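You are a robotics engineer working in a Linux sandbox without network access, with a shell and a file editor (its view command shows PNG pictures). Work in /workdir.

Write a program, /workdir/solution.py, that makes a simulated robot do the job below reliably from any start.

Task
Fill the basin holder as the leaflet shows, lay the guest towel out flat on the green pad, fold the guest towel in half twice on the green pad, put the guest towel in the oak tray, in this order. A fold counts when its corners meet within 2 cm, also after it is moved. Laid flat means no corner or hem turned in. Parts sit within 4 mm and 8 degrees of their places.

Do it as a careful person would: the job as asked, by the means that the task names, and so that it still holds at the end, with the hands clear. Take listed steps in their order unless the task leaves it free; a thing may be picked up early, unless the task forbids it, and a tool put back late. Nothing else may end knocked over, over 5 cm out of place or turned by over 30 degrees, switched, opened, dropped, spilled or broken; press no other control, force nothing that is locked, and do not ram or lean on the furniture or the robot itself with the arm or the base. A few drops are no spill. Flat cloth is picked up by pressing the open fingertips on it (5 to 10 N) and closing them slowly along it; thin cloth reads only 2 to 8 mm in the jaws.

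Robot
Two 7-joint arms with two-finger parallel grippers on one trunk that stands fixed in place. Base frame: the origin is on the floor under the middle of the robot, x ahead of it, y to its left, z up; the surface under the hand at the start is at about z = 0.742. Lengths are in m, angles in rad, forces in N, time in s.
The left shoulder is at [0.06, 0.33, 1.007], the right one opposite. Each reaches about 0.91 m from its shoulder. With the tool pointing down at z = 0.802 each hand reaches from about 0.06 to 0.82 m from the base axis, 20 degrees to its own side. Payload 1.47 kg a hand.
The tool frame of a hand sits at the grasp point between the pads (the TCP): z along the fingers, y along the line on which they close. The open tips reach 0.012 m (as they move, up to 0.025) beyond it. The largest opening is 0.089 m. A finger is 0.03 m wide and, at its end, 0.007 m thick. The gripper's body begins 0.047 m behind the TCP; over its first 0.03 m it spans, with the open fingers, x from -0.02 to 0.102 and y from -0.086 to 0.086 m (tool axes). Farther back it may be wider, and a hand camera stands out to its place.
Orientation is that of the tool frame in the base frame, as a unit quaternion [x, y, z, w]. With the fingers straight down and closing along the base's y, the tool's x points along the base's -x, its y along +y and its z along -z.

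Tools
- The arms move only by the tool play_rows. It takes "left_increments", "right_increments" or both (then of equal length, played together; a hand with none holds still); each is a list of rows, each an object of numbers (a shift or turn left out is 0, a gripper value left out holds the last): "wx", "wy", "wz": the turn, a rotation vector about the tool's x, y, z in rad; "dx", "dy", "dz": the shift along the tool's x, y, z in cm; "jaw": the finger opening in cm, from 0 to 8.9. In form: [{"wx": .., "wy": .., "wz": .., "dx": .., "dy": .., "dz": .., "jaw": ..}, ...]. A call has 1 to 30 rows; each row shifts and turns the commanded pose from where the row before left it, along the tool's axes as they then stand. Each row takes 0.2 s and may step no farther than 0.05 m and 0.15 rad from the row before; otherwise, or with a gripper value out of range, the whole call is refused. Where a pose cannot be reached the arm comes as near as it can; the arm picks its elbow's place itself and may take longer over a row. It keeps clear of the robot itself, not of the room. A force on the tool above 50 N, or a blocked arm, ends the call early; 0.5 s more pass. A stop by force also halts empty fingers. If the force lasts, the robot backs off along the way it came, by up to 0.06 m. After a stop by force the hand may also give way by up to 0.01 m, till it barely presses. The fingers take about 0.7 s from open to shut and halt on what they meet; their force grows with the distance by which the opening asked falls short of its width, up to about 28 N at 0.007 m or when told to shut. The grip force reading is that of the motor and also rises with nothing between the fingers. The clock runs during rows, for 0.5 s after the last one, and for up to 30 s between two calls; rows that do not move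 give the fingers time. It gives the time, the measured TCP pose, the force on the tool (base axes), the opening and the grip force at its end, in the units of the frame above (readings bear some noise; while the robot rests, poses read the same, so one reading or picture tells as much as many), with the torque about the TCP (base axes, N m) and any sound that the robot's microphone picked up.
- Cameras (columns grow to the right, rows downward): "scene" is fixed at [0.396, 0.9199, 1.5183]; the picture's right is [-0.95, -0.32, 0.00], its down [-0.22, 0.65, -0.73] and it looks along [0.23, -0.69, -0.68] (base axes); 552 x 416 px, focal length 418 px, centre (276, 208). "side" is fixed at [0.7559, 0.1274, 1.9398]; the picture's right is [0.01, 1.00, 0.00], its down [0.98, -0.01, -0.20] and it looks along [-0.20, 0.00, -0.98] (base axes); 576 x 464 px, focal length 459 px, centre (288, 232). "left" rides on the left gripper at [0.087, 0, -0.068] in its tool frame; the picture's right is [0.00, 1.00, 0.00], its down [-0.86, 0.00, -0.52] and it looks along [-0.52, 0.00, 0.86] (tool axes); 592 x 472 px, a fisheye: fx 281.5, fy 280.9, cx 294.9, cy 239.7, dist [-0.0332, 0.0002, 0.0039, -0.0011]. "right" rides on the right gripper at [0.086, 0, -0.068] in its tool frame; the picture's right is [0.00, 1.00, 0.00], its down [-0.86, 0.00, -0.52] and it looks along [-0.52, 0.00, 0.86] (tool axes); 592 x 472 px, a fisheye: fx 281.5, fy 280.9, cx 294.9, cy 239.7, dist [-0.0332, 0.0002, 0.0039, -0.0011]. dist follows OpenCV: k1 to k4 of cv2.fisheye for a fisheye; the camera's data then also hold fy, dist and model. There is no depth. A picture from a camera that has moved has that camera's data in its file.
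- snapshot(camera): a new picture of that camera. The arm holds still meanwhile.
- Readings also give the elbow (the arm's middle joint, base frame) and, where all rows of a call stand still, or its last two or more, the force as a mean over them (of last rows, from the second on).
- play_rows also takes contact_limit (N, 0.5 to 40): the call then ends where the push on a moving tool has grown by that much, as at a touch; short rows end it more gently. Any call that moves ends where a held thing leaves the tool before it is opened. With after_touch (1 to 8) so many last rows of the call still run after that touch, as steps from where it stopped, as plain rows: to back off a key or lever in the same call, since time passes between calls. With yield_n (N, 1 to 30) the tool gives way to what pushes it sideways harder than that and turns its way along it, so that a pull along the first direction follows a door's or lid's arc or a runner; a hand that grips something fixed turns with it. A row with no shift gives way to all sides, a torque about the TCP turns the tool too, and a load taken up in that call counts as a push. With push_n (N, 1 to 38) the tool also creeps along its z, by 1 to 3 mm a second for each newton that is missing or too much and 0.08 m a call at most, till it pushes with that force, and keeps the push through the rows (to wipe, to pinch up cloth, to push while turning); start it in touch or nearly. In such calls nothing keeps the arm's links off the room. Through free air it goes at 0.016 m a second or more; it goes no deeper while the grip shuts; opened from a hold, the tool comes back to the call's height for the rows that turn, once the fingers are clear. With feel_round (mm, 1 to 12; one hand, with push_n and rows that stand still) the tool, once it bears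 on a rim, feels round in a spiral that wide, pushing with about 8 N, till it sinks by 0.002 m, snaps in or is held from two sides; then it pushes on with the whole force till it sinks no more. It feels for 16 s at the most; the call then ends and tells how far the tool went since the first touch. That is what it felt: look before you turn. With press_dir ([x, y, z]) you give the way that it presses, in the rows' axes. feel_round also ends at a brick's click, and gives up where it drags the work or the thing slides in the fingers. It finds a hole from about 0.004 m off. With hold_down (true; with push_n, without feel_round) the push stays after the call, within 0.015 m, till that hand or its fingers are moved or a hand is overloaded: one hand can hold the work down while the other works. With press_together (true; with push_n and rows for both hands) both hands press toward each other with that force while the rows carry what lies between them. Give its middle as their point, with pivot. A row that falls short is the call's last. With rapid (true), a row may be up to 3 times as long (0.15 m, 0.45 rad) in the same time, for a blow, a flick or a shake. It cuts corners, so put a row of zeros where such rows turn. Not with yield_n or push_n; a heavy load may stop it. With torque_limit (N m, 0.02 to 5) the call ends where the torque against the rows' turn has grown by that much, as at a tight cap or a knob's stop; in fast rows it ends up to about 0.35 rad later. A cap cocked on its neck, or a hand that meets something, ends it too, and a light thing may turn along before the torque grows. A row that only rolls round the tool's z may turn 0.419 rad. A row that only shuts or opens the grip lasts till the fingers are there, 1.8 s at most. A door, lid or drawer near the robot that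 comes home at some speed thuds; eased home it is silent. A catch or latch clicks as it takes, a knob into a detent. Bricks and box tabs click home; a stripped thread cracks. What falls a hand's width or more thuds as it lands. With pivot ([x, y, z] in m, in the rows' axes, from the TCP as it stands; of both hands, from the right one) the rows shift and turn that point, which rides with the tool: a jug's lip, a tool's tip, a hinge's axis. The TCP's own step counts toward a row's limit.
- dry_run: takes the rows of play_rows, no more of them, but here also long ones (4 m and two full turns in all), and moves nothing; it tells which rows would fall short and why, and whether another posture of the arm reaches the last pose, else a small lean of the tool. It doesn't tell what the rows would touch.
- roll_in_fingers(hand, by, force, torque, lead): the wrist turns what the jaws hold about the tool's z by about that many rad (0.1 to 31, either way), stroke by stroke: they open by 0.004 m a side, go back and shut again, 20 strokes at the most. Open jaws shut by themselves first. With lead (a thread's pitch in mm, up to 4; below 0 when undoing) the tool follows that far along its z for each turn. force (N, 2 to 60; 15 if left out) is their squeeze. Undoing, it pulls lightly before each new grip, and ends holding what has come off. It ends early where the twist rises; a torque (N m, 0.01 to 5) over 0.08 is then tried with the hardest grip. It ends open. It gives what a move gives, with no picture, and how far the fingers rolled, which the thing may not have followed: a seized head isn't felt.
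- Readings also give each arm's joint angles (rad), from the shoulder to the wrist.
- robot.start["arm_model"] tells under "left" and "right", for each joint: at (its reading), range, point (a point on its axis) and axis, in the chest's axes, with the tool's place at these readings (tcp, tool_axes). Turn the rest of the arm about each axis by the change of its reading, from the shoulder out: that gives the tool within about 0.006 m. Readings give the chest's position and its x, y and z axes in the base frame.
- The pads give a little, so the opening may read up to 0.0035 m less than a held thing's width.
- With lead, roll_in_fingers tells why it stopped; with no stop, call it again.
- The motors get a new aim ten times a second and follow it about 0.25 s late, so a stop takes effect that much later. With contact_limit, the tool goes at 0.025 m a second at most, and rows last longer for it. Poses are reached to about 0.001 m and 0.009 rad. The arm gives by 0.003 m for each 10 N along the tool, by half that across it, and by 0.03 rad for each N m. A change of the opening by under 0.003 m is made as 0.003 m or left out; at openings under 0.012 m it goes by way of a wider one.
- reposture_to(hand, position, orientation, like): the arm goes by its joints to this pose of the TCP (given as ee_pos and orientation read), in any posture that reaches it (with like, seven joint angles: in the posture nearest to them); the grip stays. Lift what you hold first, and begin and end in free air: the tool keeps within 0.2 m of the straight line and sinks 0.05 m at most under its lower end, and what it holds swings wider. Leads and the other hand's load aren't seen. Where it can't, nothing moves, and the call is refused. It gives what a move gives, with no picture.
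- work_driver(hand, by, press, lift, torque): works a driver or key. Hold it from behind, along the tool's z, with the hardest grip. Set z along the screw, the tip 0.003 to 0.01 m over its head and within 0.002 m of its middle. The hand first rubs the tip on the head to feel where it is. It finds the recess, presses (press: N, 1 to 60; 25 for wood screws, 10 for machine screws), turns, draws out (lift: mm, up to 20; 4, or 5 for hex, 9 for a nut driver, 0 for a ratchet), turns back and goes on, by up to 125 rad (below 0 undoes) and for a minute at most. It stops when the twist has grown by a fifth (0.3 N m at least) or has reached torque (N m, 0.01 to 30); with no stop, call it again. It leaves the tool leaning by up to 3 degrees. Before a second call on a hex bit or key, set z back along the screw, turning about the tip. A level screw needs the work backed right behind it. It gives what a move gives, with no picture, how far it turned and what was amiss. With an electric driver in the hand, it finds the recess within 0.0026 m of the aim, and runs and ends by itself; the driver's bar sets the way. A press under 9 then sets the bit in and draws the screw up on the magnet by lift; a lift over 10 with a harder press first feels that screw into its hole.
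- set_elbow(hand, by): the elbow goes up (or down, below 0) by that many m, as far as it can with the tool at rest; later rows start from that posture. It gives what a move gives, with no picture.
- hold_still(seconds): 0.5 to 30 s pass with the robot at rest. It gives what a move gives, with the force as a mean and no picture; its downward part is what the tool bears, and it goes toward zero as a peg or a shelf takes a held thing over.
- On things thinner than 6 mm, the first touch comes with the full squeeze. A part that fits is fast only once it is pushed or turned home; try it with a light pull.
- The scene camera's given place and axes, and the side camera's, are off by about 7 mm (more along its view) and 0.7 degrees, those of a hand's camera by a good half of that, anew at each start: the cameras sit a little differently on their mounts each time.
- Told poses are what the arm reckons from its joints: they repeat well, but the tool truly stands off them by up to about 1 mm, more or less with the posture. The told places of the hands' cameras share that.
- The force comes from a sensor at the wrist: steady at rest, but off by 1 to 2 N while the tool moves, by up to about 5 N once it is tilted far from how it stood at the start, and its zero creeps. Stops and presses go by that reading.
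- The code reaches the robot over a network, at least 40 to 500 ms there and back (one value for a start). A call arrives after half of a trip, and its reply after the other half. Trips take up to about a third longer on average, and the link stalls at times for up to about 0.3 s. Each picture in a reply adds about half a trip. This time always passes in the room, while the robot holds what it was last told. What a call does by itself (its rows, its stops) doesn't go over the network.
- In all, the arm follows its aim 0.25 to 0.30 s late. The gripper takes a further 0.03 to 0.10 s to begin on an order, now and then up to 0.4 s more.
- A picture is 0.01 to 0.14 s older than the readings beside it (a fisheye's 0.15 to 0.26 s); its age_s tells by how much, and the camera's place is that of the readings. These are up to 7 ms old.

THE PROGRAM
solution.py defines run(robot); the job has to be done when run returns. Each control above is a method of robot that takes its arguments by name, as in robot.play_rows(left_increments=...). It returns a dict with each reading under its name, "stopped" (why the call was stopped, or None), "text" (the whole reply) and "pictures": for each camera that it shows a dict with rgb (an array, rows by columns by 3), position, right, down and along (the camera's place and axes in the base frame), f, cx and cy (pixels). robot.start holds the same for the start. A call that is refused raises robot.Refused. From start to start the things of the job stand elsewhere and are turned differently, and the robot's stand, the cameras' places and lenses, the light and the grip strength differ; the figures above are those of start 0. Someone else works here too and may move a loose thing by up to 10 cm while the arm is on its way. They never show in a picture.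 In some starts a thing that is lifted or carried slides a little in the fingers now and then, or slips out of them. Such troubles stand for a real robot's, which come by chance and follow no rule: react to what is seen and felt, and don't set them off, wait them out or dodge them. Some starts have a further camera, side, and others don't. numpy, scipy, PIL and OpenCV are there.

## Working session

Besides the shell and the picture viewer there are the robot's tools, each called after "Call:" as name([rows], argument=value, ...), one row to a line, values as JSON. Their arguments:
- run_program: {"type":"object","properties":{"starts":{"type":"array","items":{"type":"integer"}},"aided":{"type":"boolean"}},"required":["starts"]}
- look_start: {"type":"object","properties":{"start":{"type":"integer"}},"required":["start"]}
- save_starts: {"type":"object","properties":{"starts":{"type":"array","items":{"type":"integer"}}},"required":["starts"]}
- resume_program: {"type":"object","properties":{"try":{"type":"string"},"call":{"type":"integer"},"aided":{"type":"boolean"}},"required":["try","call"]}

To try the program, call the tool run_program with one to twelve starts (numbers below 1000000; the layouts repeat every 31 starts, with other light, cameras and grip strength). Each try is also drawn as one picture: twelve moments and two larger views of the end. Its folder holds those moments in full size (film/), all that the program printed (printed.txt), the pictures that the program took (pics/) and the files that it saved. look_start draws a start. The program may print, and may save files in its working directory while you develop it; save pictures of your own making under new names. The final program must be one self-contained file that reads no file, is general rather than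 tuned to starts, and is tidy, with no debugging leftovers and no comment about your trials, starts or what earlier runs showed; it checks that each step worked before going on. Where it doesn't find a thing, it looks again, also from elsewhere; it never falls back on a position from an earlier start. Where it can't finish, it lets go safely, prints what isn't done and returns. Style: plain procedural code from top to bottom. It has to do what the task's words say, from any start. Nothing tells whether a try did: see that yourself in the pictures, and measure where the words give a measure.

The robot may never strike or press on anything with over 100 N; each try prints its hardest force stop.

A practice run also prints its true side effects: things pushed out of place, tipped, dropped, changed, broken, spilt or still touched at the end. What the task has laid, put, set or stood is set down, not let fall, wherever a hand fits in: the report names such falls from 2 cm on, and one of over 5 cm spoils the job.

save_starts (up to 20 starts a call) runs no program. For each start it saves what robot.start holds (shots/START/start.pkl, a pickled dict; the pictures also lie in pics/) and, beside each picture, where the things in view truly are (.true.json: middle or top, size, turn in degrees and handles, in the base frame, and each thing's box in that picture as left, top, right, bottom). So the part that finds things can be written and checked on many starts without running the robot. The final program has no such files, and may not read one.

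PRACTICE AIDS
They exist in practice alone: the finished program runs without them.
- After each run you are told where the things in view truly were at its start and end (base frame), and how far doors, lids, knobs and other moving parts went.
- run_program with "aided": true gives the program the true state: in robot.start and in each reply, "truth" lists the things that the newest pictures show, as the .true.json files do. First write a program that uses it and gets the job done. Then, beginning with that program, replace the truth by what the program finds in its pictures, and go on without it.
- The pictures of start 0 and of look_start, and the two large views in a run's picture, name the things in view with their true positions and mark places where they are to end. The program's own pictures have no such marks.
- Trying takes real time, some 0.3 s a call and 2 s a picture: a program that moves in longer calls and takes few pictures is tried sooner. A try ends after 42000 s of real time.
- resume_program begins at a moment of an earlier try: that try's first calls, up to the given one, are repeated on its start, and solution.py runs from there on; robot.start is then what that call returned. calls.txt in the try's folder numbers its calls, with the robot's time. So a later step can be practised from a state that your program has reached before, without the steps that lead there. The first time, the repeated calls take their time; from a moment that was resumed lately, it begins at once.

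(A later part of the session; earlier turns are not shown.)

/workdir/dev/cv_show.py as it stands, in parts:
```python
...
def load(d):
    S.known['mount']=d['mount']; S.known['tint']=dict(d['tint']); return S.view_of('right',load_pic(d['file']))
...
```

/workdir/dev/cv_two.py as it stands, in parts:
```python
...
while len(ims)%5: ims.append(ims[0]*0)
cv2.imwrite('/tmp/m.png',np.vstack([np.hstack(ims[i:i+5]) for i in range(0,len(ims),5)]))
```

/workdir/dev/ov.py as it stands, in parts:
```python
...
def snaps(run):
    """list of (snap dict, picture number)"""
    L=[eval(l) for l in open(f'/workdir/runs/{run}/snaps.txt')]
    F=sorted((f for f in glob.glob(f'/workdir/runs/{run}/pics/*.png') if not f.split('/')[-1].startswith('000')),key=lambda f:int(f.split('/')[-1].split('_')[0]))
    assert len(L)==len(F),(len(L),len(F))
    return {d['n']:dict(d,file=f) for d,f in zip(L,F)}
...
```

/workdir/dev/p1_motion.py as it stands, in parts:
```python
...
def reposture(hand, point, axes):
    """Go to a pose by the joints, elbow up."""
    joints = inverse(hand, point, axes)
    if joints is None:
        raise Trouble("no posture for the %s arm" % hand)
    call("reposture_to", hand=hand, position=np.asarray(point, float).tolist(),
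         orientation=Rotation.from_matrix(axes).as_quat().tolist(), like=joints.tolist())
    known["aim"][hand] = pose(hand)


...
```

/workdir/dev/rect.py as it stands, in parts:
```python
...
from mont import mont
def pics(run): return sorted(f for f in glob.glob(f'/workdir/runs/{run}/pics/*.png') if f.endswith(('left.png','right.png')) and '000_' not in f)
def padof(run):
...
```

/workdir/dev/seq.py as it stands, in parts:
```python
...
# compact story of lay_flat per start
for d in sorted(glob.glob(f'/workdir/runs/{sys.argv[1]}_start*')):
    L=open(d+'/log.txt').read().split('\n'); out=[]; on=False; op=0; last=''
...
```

View /workdir/runs/026_start338/film.png

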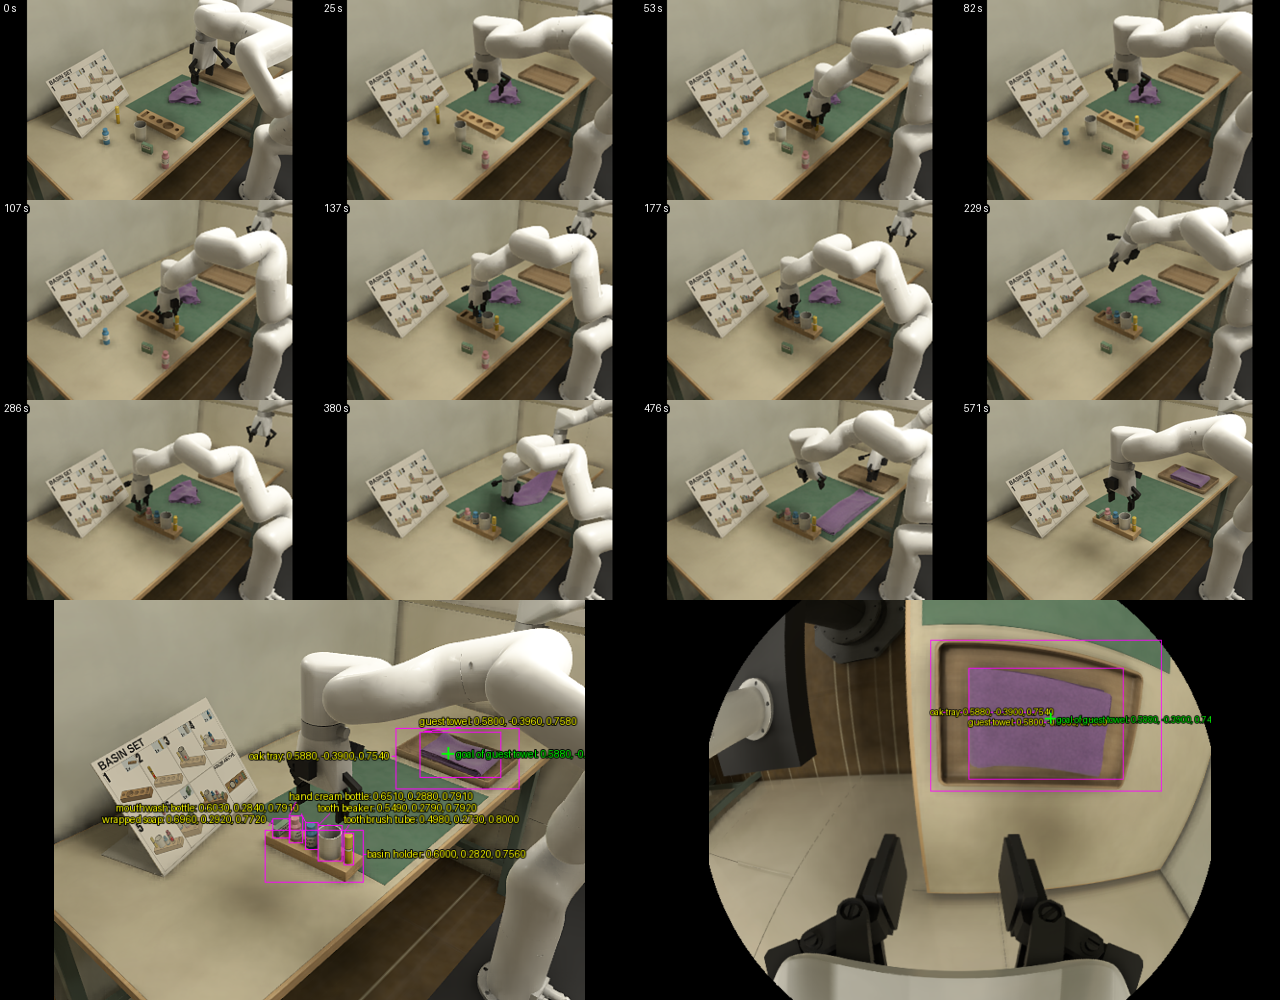

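```bash
cd /workdir/dev; cat > judge.py <<'E'
import numpy as np,sys
SO=[-.1028,-.0518,.0021,.05,.0962]; H=[.044,.0365,.0355,.0355,.0165]
def judge(n,h0,h,parts,soap_yaw,corners):
    a=np.radians(h[3]); u=np.array([np.cos(a),np.sin(a)])
    off=[np.linalg.norm(np.r_[np.array(p[:2])-(np.array(h[:2])+s*u),p[2]-h[2]-z]) for p,s,z in zip(parts,SO,H)]
    c=np.array(corners); m=np.linalg.norm(c[:,None,:2]-c[None,:,:2],axis=-1).max()
    print(n,'parts off mm',np.round(1000*np.array(off),1),'soap deg',(soap_yaw-h[3]+90)%180-90,'| holder moved %.0f mm %d deg'%(1000*np.hypot(h[0]-h0[0],h[1]-h0[1]),(h[3]-h0[2]+180)%360-180),'| corners %.1f mm'%(1000*m))
exec(open(sys.argv[1]).read())
E
cat > r026.txt <<'E'
judge(316,(.558,.221,-41),(.56,.223,.757,-41),[(.482,.29,.799),(.521,.257,.792),(.562,.221,.791),(.598,.19,.792),(.633,.161,.773)],139,[[0.643,-0.382,0.749],[0.647,-0.388,0.753],[0.647,-0.392,0.759],[0.638,-0.387,0.767]])
judge(321,(.504,.355,-174),(.504,.354,.755,-175),[(.605,.364,.798),(.555,.359,.791),(.502,.353,.789),(.454,.348,.789),(.407,.344,.77)],6,[[0.642,-0.288,0.749],[0.642,-0.289,0.755],[0.647,-0.293,0.759],[0.632,-0.281,0.768]])
judge(324,(.524,.283,17),(.524,.308,.756,18),[(.427,.276,.8),(.475,.293,.792),(.527,.31,.791),(.572,.325,.79),(.616,.339,.771)],18,[[0.692,-0.331,0.749],[0.697,-0.33,0.754],[0.696,-0.337,0.76],[0.688,-0.336,0.768]])
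judge(332,(.552,.235,152),(.553,.236,.756,148),[(.64,.182,.8),(.597,.21,.792),(.551,.239,.791),(.511,.263,.791),(.472,.287,.771)],-32,[[0.644,-0.383,0.749],[0.648,-0.389,0.753],[0.651,-0.389,0.759],[0.638,-0.386,0.766]])
judge(337,(.45,.271,0),(.451,.293,.756,10),[(.35,.276,.8),(.4,.285,.792),(.453,.295,.791),(.501,.302,.791),(.546,.311,.771)],10,[[0.592,-0.331,0.749],[0.593,-0.332,0.754],[0.596,-0.334,0.76],[0.586,-0.327,0.765]])
judge(338,(.594,.263,3),(.6,.282,.756,5),[(.498,.273,.8),(.549,.279,.792),(.603,.284,.791),(.651,.288,.791),(.696,.292,.772)],-175,[[0.68,-0.33,0.749],[0.684,-0.335,0.754],[0.69,-0.337,0.759],[0.682,-0.334,0.765]])
judge(310,(.518,.32,-7),(.518,.336,.756,-7),[(.416,.348,.799),(.467,.342,.792),(.521,.337,.791),(.569,.331,.791),(.614,.325,.772)],173,[[0.635,-0.278,0.749],[0.64,-0.282,0.754],[0.644,-0.289,0.759],[0.632,-0.289,0.766]])
judge(312,(.614,.261,-1),(.611,.261,.755,-2),[(.509,.264,.798),(.56,.263,.791),(.614,.261,.789),(.661,.259,.789),(.707,.258,.77)],179,[[0.692,-0.38,0.749],[0.692,-0.379,0.755],[0.7,-0.387,0.759],[0.687,-0.379,0.765]])
judge(314,(.533,.323,171),(.535,.32,.755,169),[(.637,.3,.798),(.587,.31,.791),(.533,.319,.789),(.486,.328,.789),(.44,.338,.77)],169,[[0.683,-0.343,0.749],[0.685,-0.344,0.755],[0.695,-0.35,0.758],[0.684,-0.345,0.766]])
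judge(320,(.439,.308,-3),(.44,.308,.755,-3),[(.338,.313,.798),(.389,.31,.791),(.443,.307,.789),(.491,.304,.789),(.536,.301,.77)],177,[[0.59,-0.321,0.749],[0.598,-0.326,0.754],[0.597,-0.332,0.76],[0.588,-0.331,0.766]])
judge(325,(.619,.394,2),(.62,.394,.755,2),[(.518,.391,.798),(.569,.392,.791),(.623,.393,.789),(.67,.395,.789),(.717,.396,.77)],2,[[0.691,-0.29,0.755],[0.691,-0.285,0.749],[0.689,-0.29,0.766],[0.699,-0.289,0.76]])
judge(327,(.411,.461,-82),(.41,.462,.755,-82),[(.398,.564,.798),(.404,.513,.791),(.411,.459,.789),(.416,.413,.789),(.422,.367,.77)],98,[[0.608,-0.293,0.749],[0.612,-0.292,0.754],[0.623,-0.295,0.758],[0.612,-0.292,0.767]])
E
python3 judge.py r026.txt
cat > stages.py <<'E'
# stages.py RUN a b: last flat, fold1, fold2 (left survey views), pad corner, tray, tray corner of each start
import sys,glob,json,cv2,numpy as np
rows=[]
for d in sorted(glob.glob(f'/workdir/runs/{sys.argv[1]}_start*'))[int(sys.argv[2]):int(sys.argv[3])]:
    F=sorted(glob.glob(d+'/pics/*.png'),key=lambda f:int(f.split('/')[-1].split('_')[0]))
    J=[json.load(open(f[:-3]+'json')) for f in F]
    low=[i for i,(f,j) in enumerate(zip(F,J)) if f.endswith('right.png') and j['position'][2]<.87 and i>5]
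    pad,tray=low[-2:]
    L=[i for i in range(pad) if F[i].endswith('left.png')]
    pick=[L[-4],L[-4]+1,L[-3],L[-1],pad,tray-1,tray]
    ims=[]
    for k,i in enumerate(pick):
        im=cv2.imread(F[i]); im=np.clip(im*1.2,0,255).astype('u1')
        im=im[0:330,110:480] if k not in(4,6) else im[60:280,170:417]
        ims.append(cv2.resize(im,(222,198),interpolation=cv2.INTER_AREA))
    cv2.putText(ims[0],d[-3:],(2,14),0,.55,(255,255,255),2); rows.append(np.hstack(ims))
cv2.imwrite('/tmp/m.png',np.vstack(rows))
E
python3 stages.py 026 0 6; cp /tmp/m.png /tmp/m2.png; python3 stages.py 026 6 12
```

```text
316 parts off mm [2.1 1.5 1.7 0.6 1.3] soap deg 0 | holder moved 3 mm 0 deg | corners 10.8 mm
321 parts off mm [2.  0.9 1.7 2.2 2.5] soap deg 1 | holder moved 1 mm -1 deg | corners 19.2 mm
324 parts off mm [0.8 1.2 1.8 2.2 2. ] soap deg 0 | holder moved 25 mm 1 deg | corners 10.8 mm
332 parts off mm [0.5 1.5 2.  0.8 1.6] soap deg 0 | holder moved 1 mm -4 deg | corners 13.3 mm
337 parts off mm [0.9 1.1 1.7 1.  2. ] soap deg 0 | holder moved 22 mm 10 deg | corners 12.2 mm
338 parts off mm [0.4 1.7 2.1 2.1 1.7] soap deg 0 | holder moved 20 mm 2 deg | corners 12.2 mm
310 parts off mm [1.1 0.7 1.6 1.8 1. ] soap deg 0 | holder moved 16 mm 0 deg | corners 14.2 mm
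312 parts off mm [1.4 0.9 1.8 1.5 1.5] soap deg 1 | holder moved 3 mm -1 deg | corners 15.3 mm
314 parts off mm [1.5 1.3 2.1 2.2 1.6] soap deg 0 | holder moved 4 mm -2 deg | corners 13.9 mm
320 parts off mm [1.3 1.1 2.  2.3 2.5] soap deg 0 | holder moved 1 mm 0 deg | corners 13.0 mm
325 parts off mm [1.4 0.9 2.1 1.7 2.2] soap deg 0 | holder moved 1 mm 0 deg | corners 10.0 mm
327 parts off mm [2.5 1.3 1.9 1.9 2.1] soap deg 0 | holder moved 1 mm 0 deg | corners 15.1 mm
```

View /tmp/m2.png

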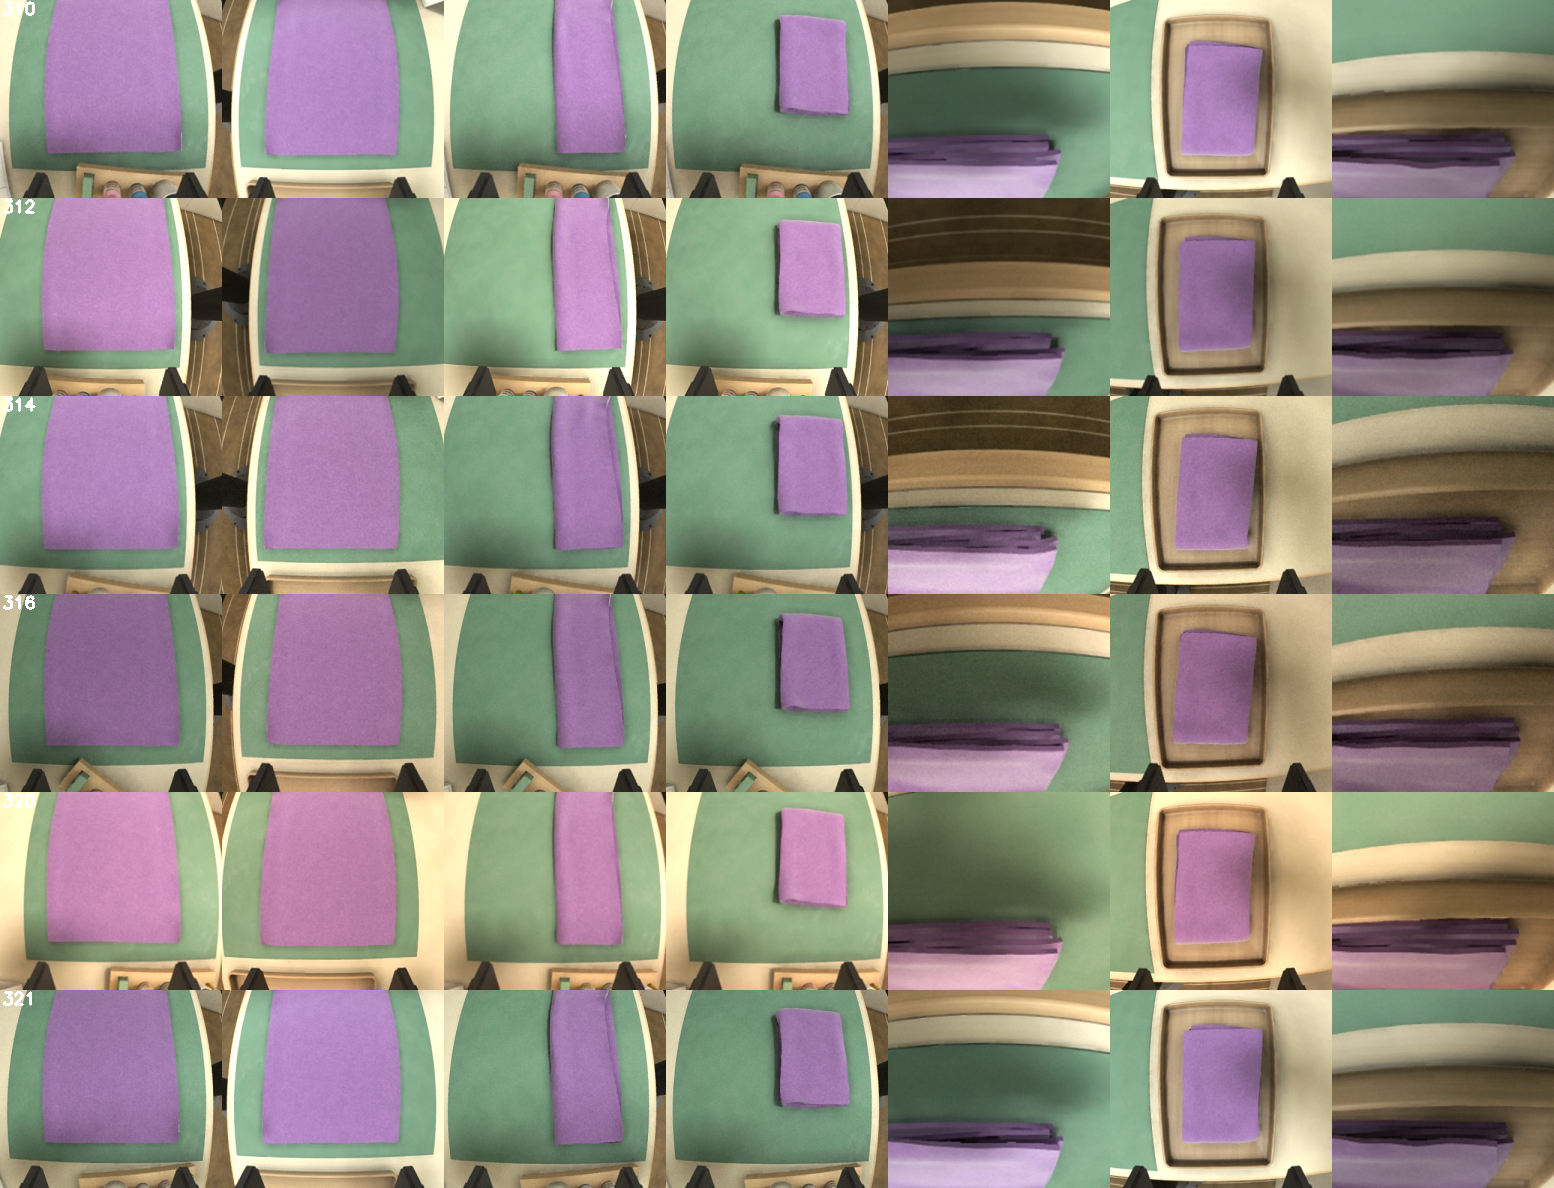

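View /tmp/m.png

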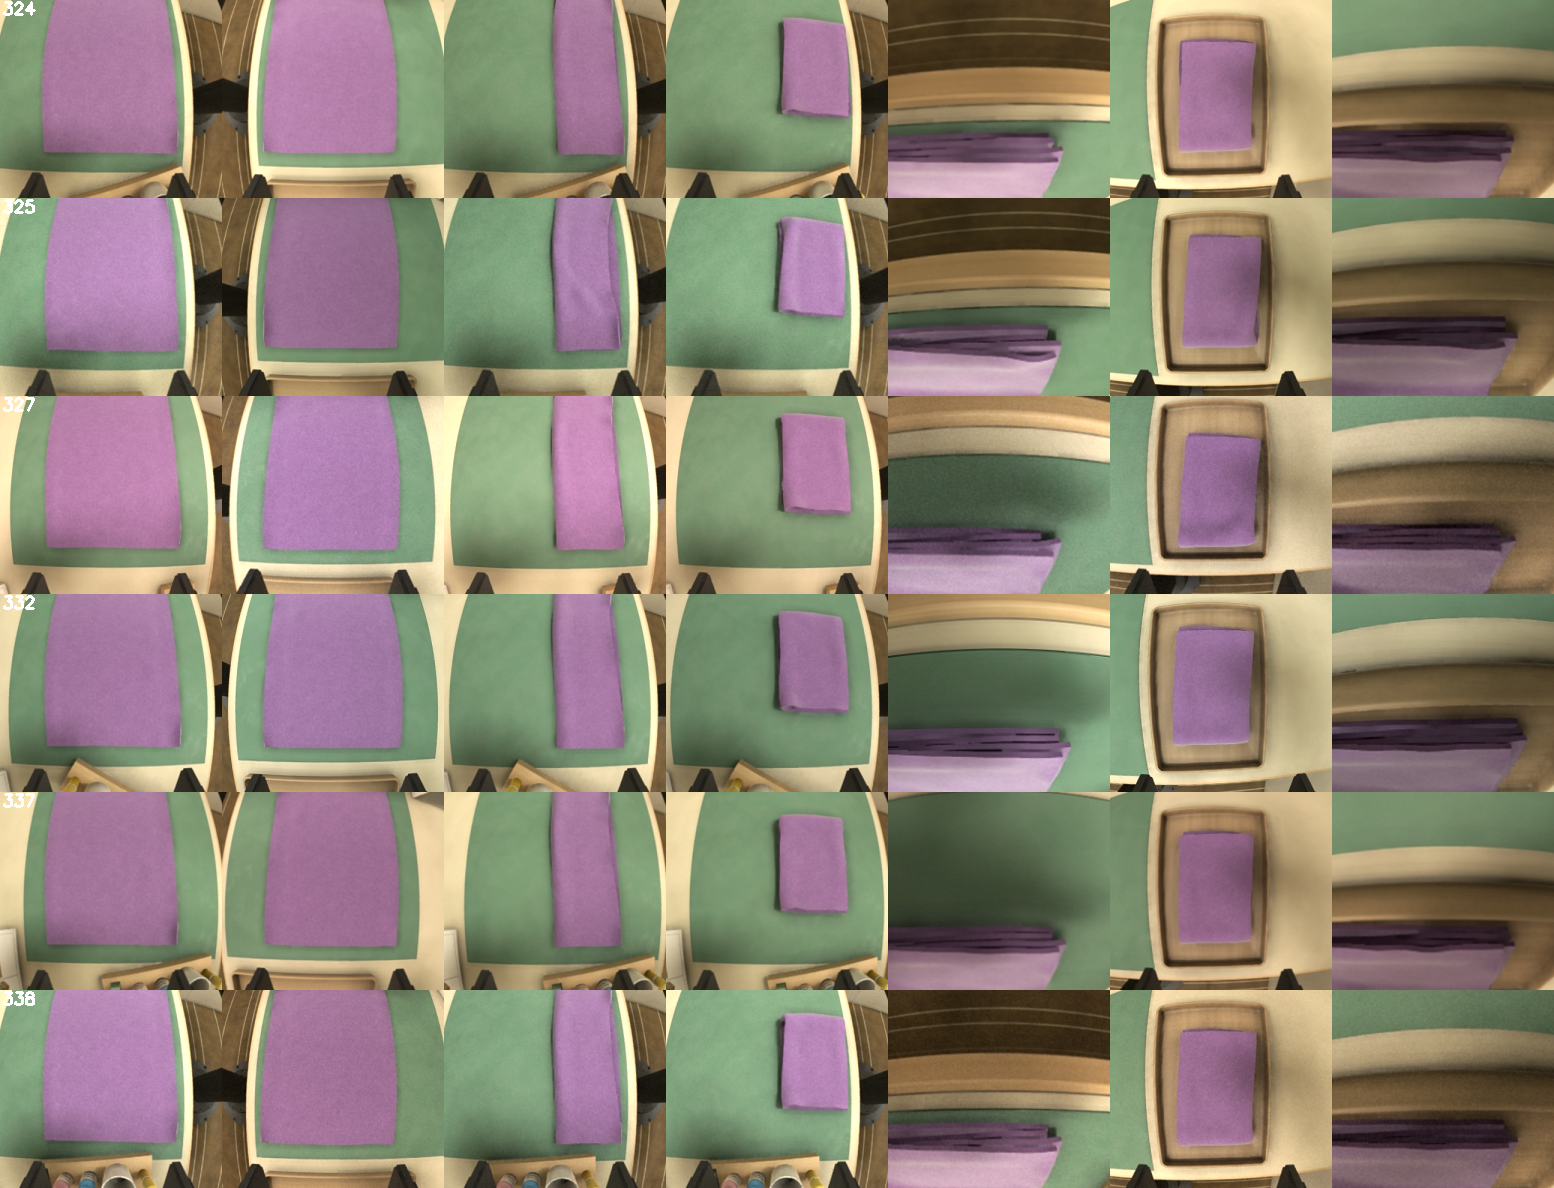

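```bash
cd /workdir; ls; cmp solution.py dev/final_v1.txt && echo same; wc -l solution.py
```

```text
__pycache__
dev
pics
runs
shots
solution.py
start0
v
same
1888 solution.py
```

```bash
cd /workdir; cat dev/judge.py; echo ------; cat dev/stages.py; echo -----; cat dev/r026.txt 2>/dev/null | head -60; ls dev; ls tries 2>/dev/null | tail -30
```

```text
import numpy as np,sys
SO=[-.1028,-.0518,.0021,.05,.0962]; H=[.044,.0365,.0355,.0355,.0165]
def judge(n,h0,h,parts,soap_yaw,corners):
    a=np.radians(h[3]); u=np.array([np.cos(a),np.sin(a)])
    off=[np.linalg.norm(np.r_[np.array(p[:2])-(np.array(h[:2])+s*u),p[2]-h[2]-z]) for p,s,z in zip(parts,SO,H)]
    c=np.array(corners); m=np.linalg.norm(c[:,None,:2]-c[None,:,:2],axis=-1).max()
    print(n,'parts off mm',np.round(1000*np.array(off),1),'soap deg',(soap_yaw-h[3]+90)%180-90,'| holder moved %.0f mm %d deg'%(1000*np.hypot(h[0]-h0[0],h[1]-h0[1]),(h[3]-h0[2]+180)%360-180),'| corners %.1f mm'%(1000*m))
exec(open(sys.argv[1]).read())
------
# stages.py RUN a b: last flat, fold1, fold2 (left survey views), pad corner, tray, tray corner of each start
import sys,glob,json,cv2,numpy as np
rows=[]
for d in sorted(glob.glob(f'/workdir/runs/{sys.argv[1]}_start*'))[int(sys.argv[2]):int(sys.argv[3])]:
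    F=sorted(glob.glob(d+'/pics/*.png'),key=lambda f:int(f.split('/')[-1].split('_')[0]))
    J=[json.load(open(f[:-3]+'json')) for f in F]
    low=[i for i,(f,j) in enumerate(zip(F,J)) if f.endswith('right.png') and j['position'][2]<.87 and i>5]
    pad,tray=low[-2:]
    L=[i for i in range(pad) if F[i].endswith('left.png')]
    pick=[L[-4],L[-4]+1,L[-3],L[-1],pad,tray-1,tray]
    ims=[]
    for k,i in enumerate(pick):
        im=cv2.imread(F[i]); im=np.clip(im*1.2,0,255).astype('u1')
        im=im[0:330,110:480] if k not in(4,6) else im[60:280,170:417]
        ims.append(cv2.resize(im,(222,198),interpolation=cv2.INTER_AREA))
    cv2.putText(ims[0],d[-3:],(2,14),0,.55,(255,255,255),2); rows.append(np.hstack(ims))
cv2.imwrite('/tmp/m.png',np.vstack(rows))
-----
judge(316,(.558,.221,-41),(.56,.223,.757,-41),[(.482,.29,.799),(.521,.257,.792),(.562,.221,.791),(.598,.19,.792),(.633,.161,.773)],139,[[0.643,-0.382,0.749],[0.647,-0.388,0.753],[0.647,-0.392,0.759],[0.638,-0.387,0.767]])
judge(321,(.504,.355,-174),(.504,.354,.755,-175),[(.605,.364,.798),(.555,.359,.791),(.502,.353,.789),(.454,.348,.789),(.407,.344,.77)],6,[[0.642,-0.288,0.749],[0.642,-0.289,0.755],[0.647,-0.293,0.759],[0.632,-0.281,0.768]])
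judge(324,(.524,.283,17),(.524,.308,.756,18),[(.427,.276,.8),(.475,.293,.792),(.527,.31,.791),(.572,.325,.79),(.616,.339,.771)],18,[[0.692,-0.331,0.749],[0.697,-0.33,0.754],[0.696,-0.337,0.76],[0.688,-0.336,0.768]])
judge(332,(.552,.235,152),(.553,.236,.756,148),[(.64,.182,.8),(.597,.21,.792),(.551,.239,.791),(.511,.263,.791),(.472,.287,.771)],-32,[[0.644,-0.383,0.749],[0.648,-0.389,0.753],[0.651,-0.389,0.759],[0.638,-0.386,0.766]])
judge(337,(.45,.271,0),(.451,.293,.756,10),[(.35,.276,.8),(.4,.285,.792),(.453,.295,.791),(.501,.302,.791),(.546,.311,.771)],10,[[0.592,-0.331,0.749],[0.593,-0.332,0.754],[0.596,-0.334,0.76],[0.586,-0.327,0.765]])
judge(338,(.594,.263,3),(.6,.282,.756,5),[(.498,.273,.8),(.549,.279,.792),(.603,.284,.791),(.651,.288,.791),(.696,.292,.772)],-175,[[0.68,-0.33,0.749],[0.684,-0.335,0.754],[0.69,-0.337,0.759],[0.682,-0.334,0.765]])
judge(310,(.518,.32,-7),(.518,.336,.756,-7),[(.416,.348,.799),(.467,.342,.792),(.521,.337,.791),(.569,.331,.791),(.614,.325,.772)],173,[[0.635,-0.278,0.749],[0.64,-0.282,0.754],[0.644,-0.289,0.759],[0.632,-0.289,0.766]])
judge(312,(.614,.261,-1),(.611,.261,.755,-2),[(.509,.264,.798),(.56,.263,.791),(.614,.261,.789),(.661,.259,.789),(.707,.258,.77)],179,[[0.692,-0.38,0.749],[0.692,-0.379,0.755],[0.7,-0.387,0.759],[0.687,-0.379,0.765]])
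judge(314,(.533,.323,171),(.535,.32,.755,169),[(.637,.3,.798),(.587,.31,.791),(.533,.319,.789),(.486,.328,.789),(.44,.338,.77)],169,[[0.683,-0.343,0.749],[0.685,-0.344,0.755],[0.695,-0.35,0.758],[0.684,-0.345,0.766]])
judge(320,(.439,.308,-3),(.44,.308,.755,-3),[(.338,.313,.798),(.389,.31,.791),(.443,.307,.789),(.491,.304,.789),(.536,.301,.77)],177,[[0.59,-0.321,0.749],[0.598,-0.326,0.754],[0.597,-0.332,0.76],[0.588,-0.331,0.766]])
judge(325,(.619,.394,2),(.62,.394,.755,2),[(.518,.391,.798),(.569,.392,.791),(.623,.393,.789),(.67,.395,.789),(.717,.396,.77)],2,[[0.691,-0.29,0.755],[0.691,-0.285,0.749],[0.689,-0.29,0.766],[0.699,-0.289,0.76]])
judge(327,(.411,.461,-82),(.41,.462,.755,-82),[(.398,.564,.798),(.404,.513,.791),(.411,.459,.789),(.416,.413,.789),(.422,.367,.77)],98,[[0.608,-0.293,0.749],[0.612,-0.292,0.754],[0.623,-0.295,0.758],[0.612,-0.292,0.767]])
b.sh
b12.sh
build.sh
col.py
common.py
cv_data.py
cv_show.py
cv_test.py
cv_two.py
dbg.py
e1.py
e10.py
e11.py
e12.py
e2.py
e3.py
e4.py
e5.py
e6.py
e6lib.py
e7.py
e8.py
e9.py
final_v1.txt
hmap.py
judge.py
leaf.py
lg.sh
lib0.py
lint.py
map.py
maps.py
maps.sh
mkres.py
mont.py
off.py
old2_p4_towel.txt
old3_p3_holder.txt
old3_p4_towel.txt
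old4_p3_holder.txt
old4_p4_towel.txt
old_p3_holder.txt
old_p3_see.txt
old_p4_towel.txt
ov.py
p0_head.py
p1_motion.py
p2_camera.py
p3_holder.py
p3_see.py
p4_towel.py
p5_main.py
r026.txt
rect.py
res.py
seq.py
show.py
stages.py
stair.py
sum.sh
t_cal.py
t_cal2.py
t_new1.py
t_new2.py
t_pic.py
t_pk.py
t_plan.py
t_see.py
t_see2.py
t_stag.py
tab.py
tow.py
var.py
```

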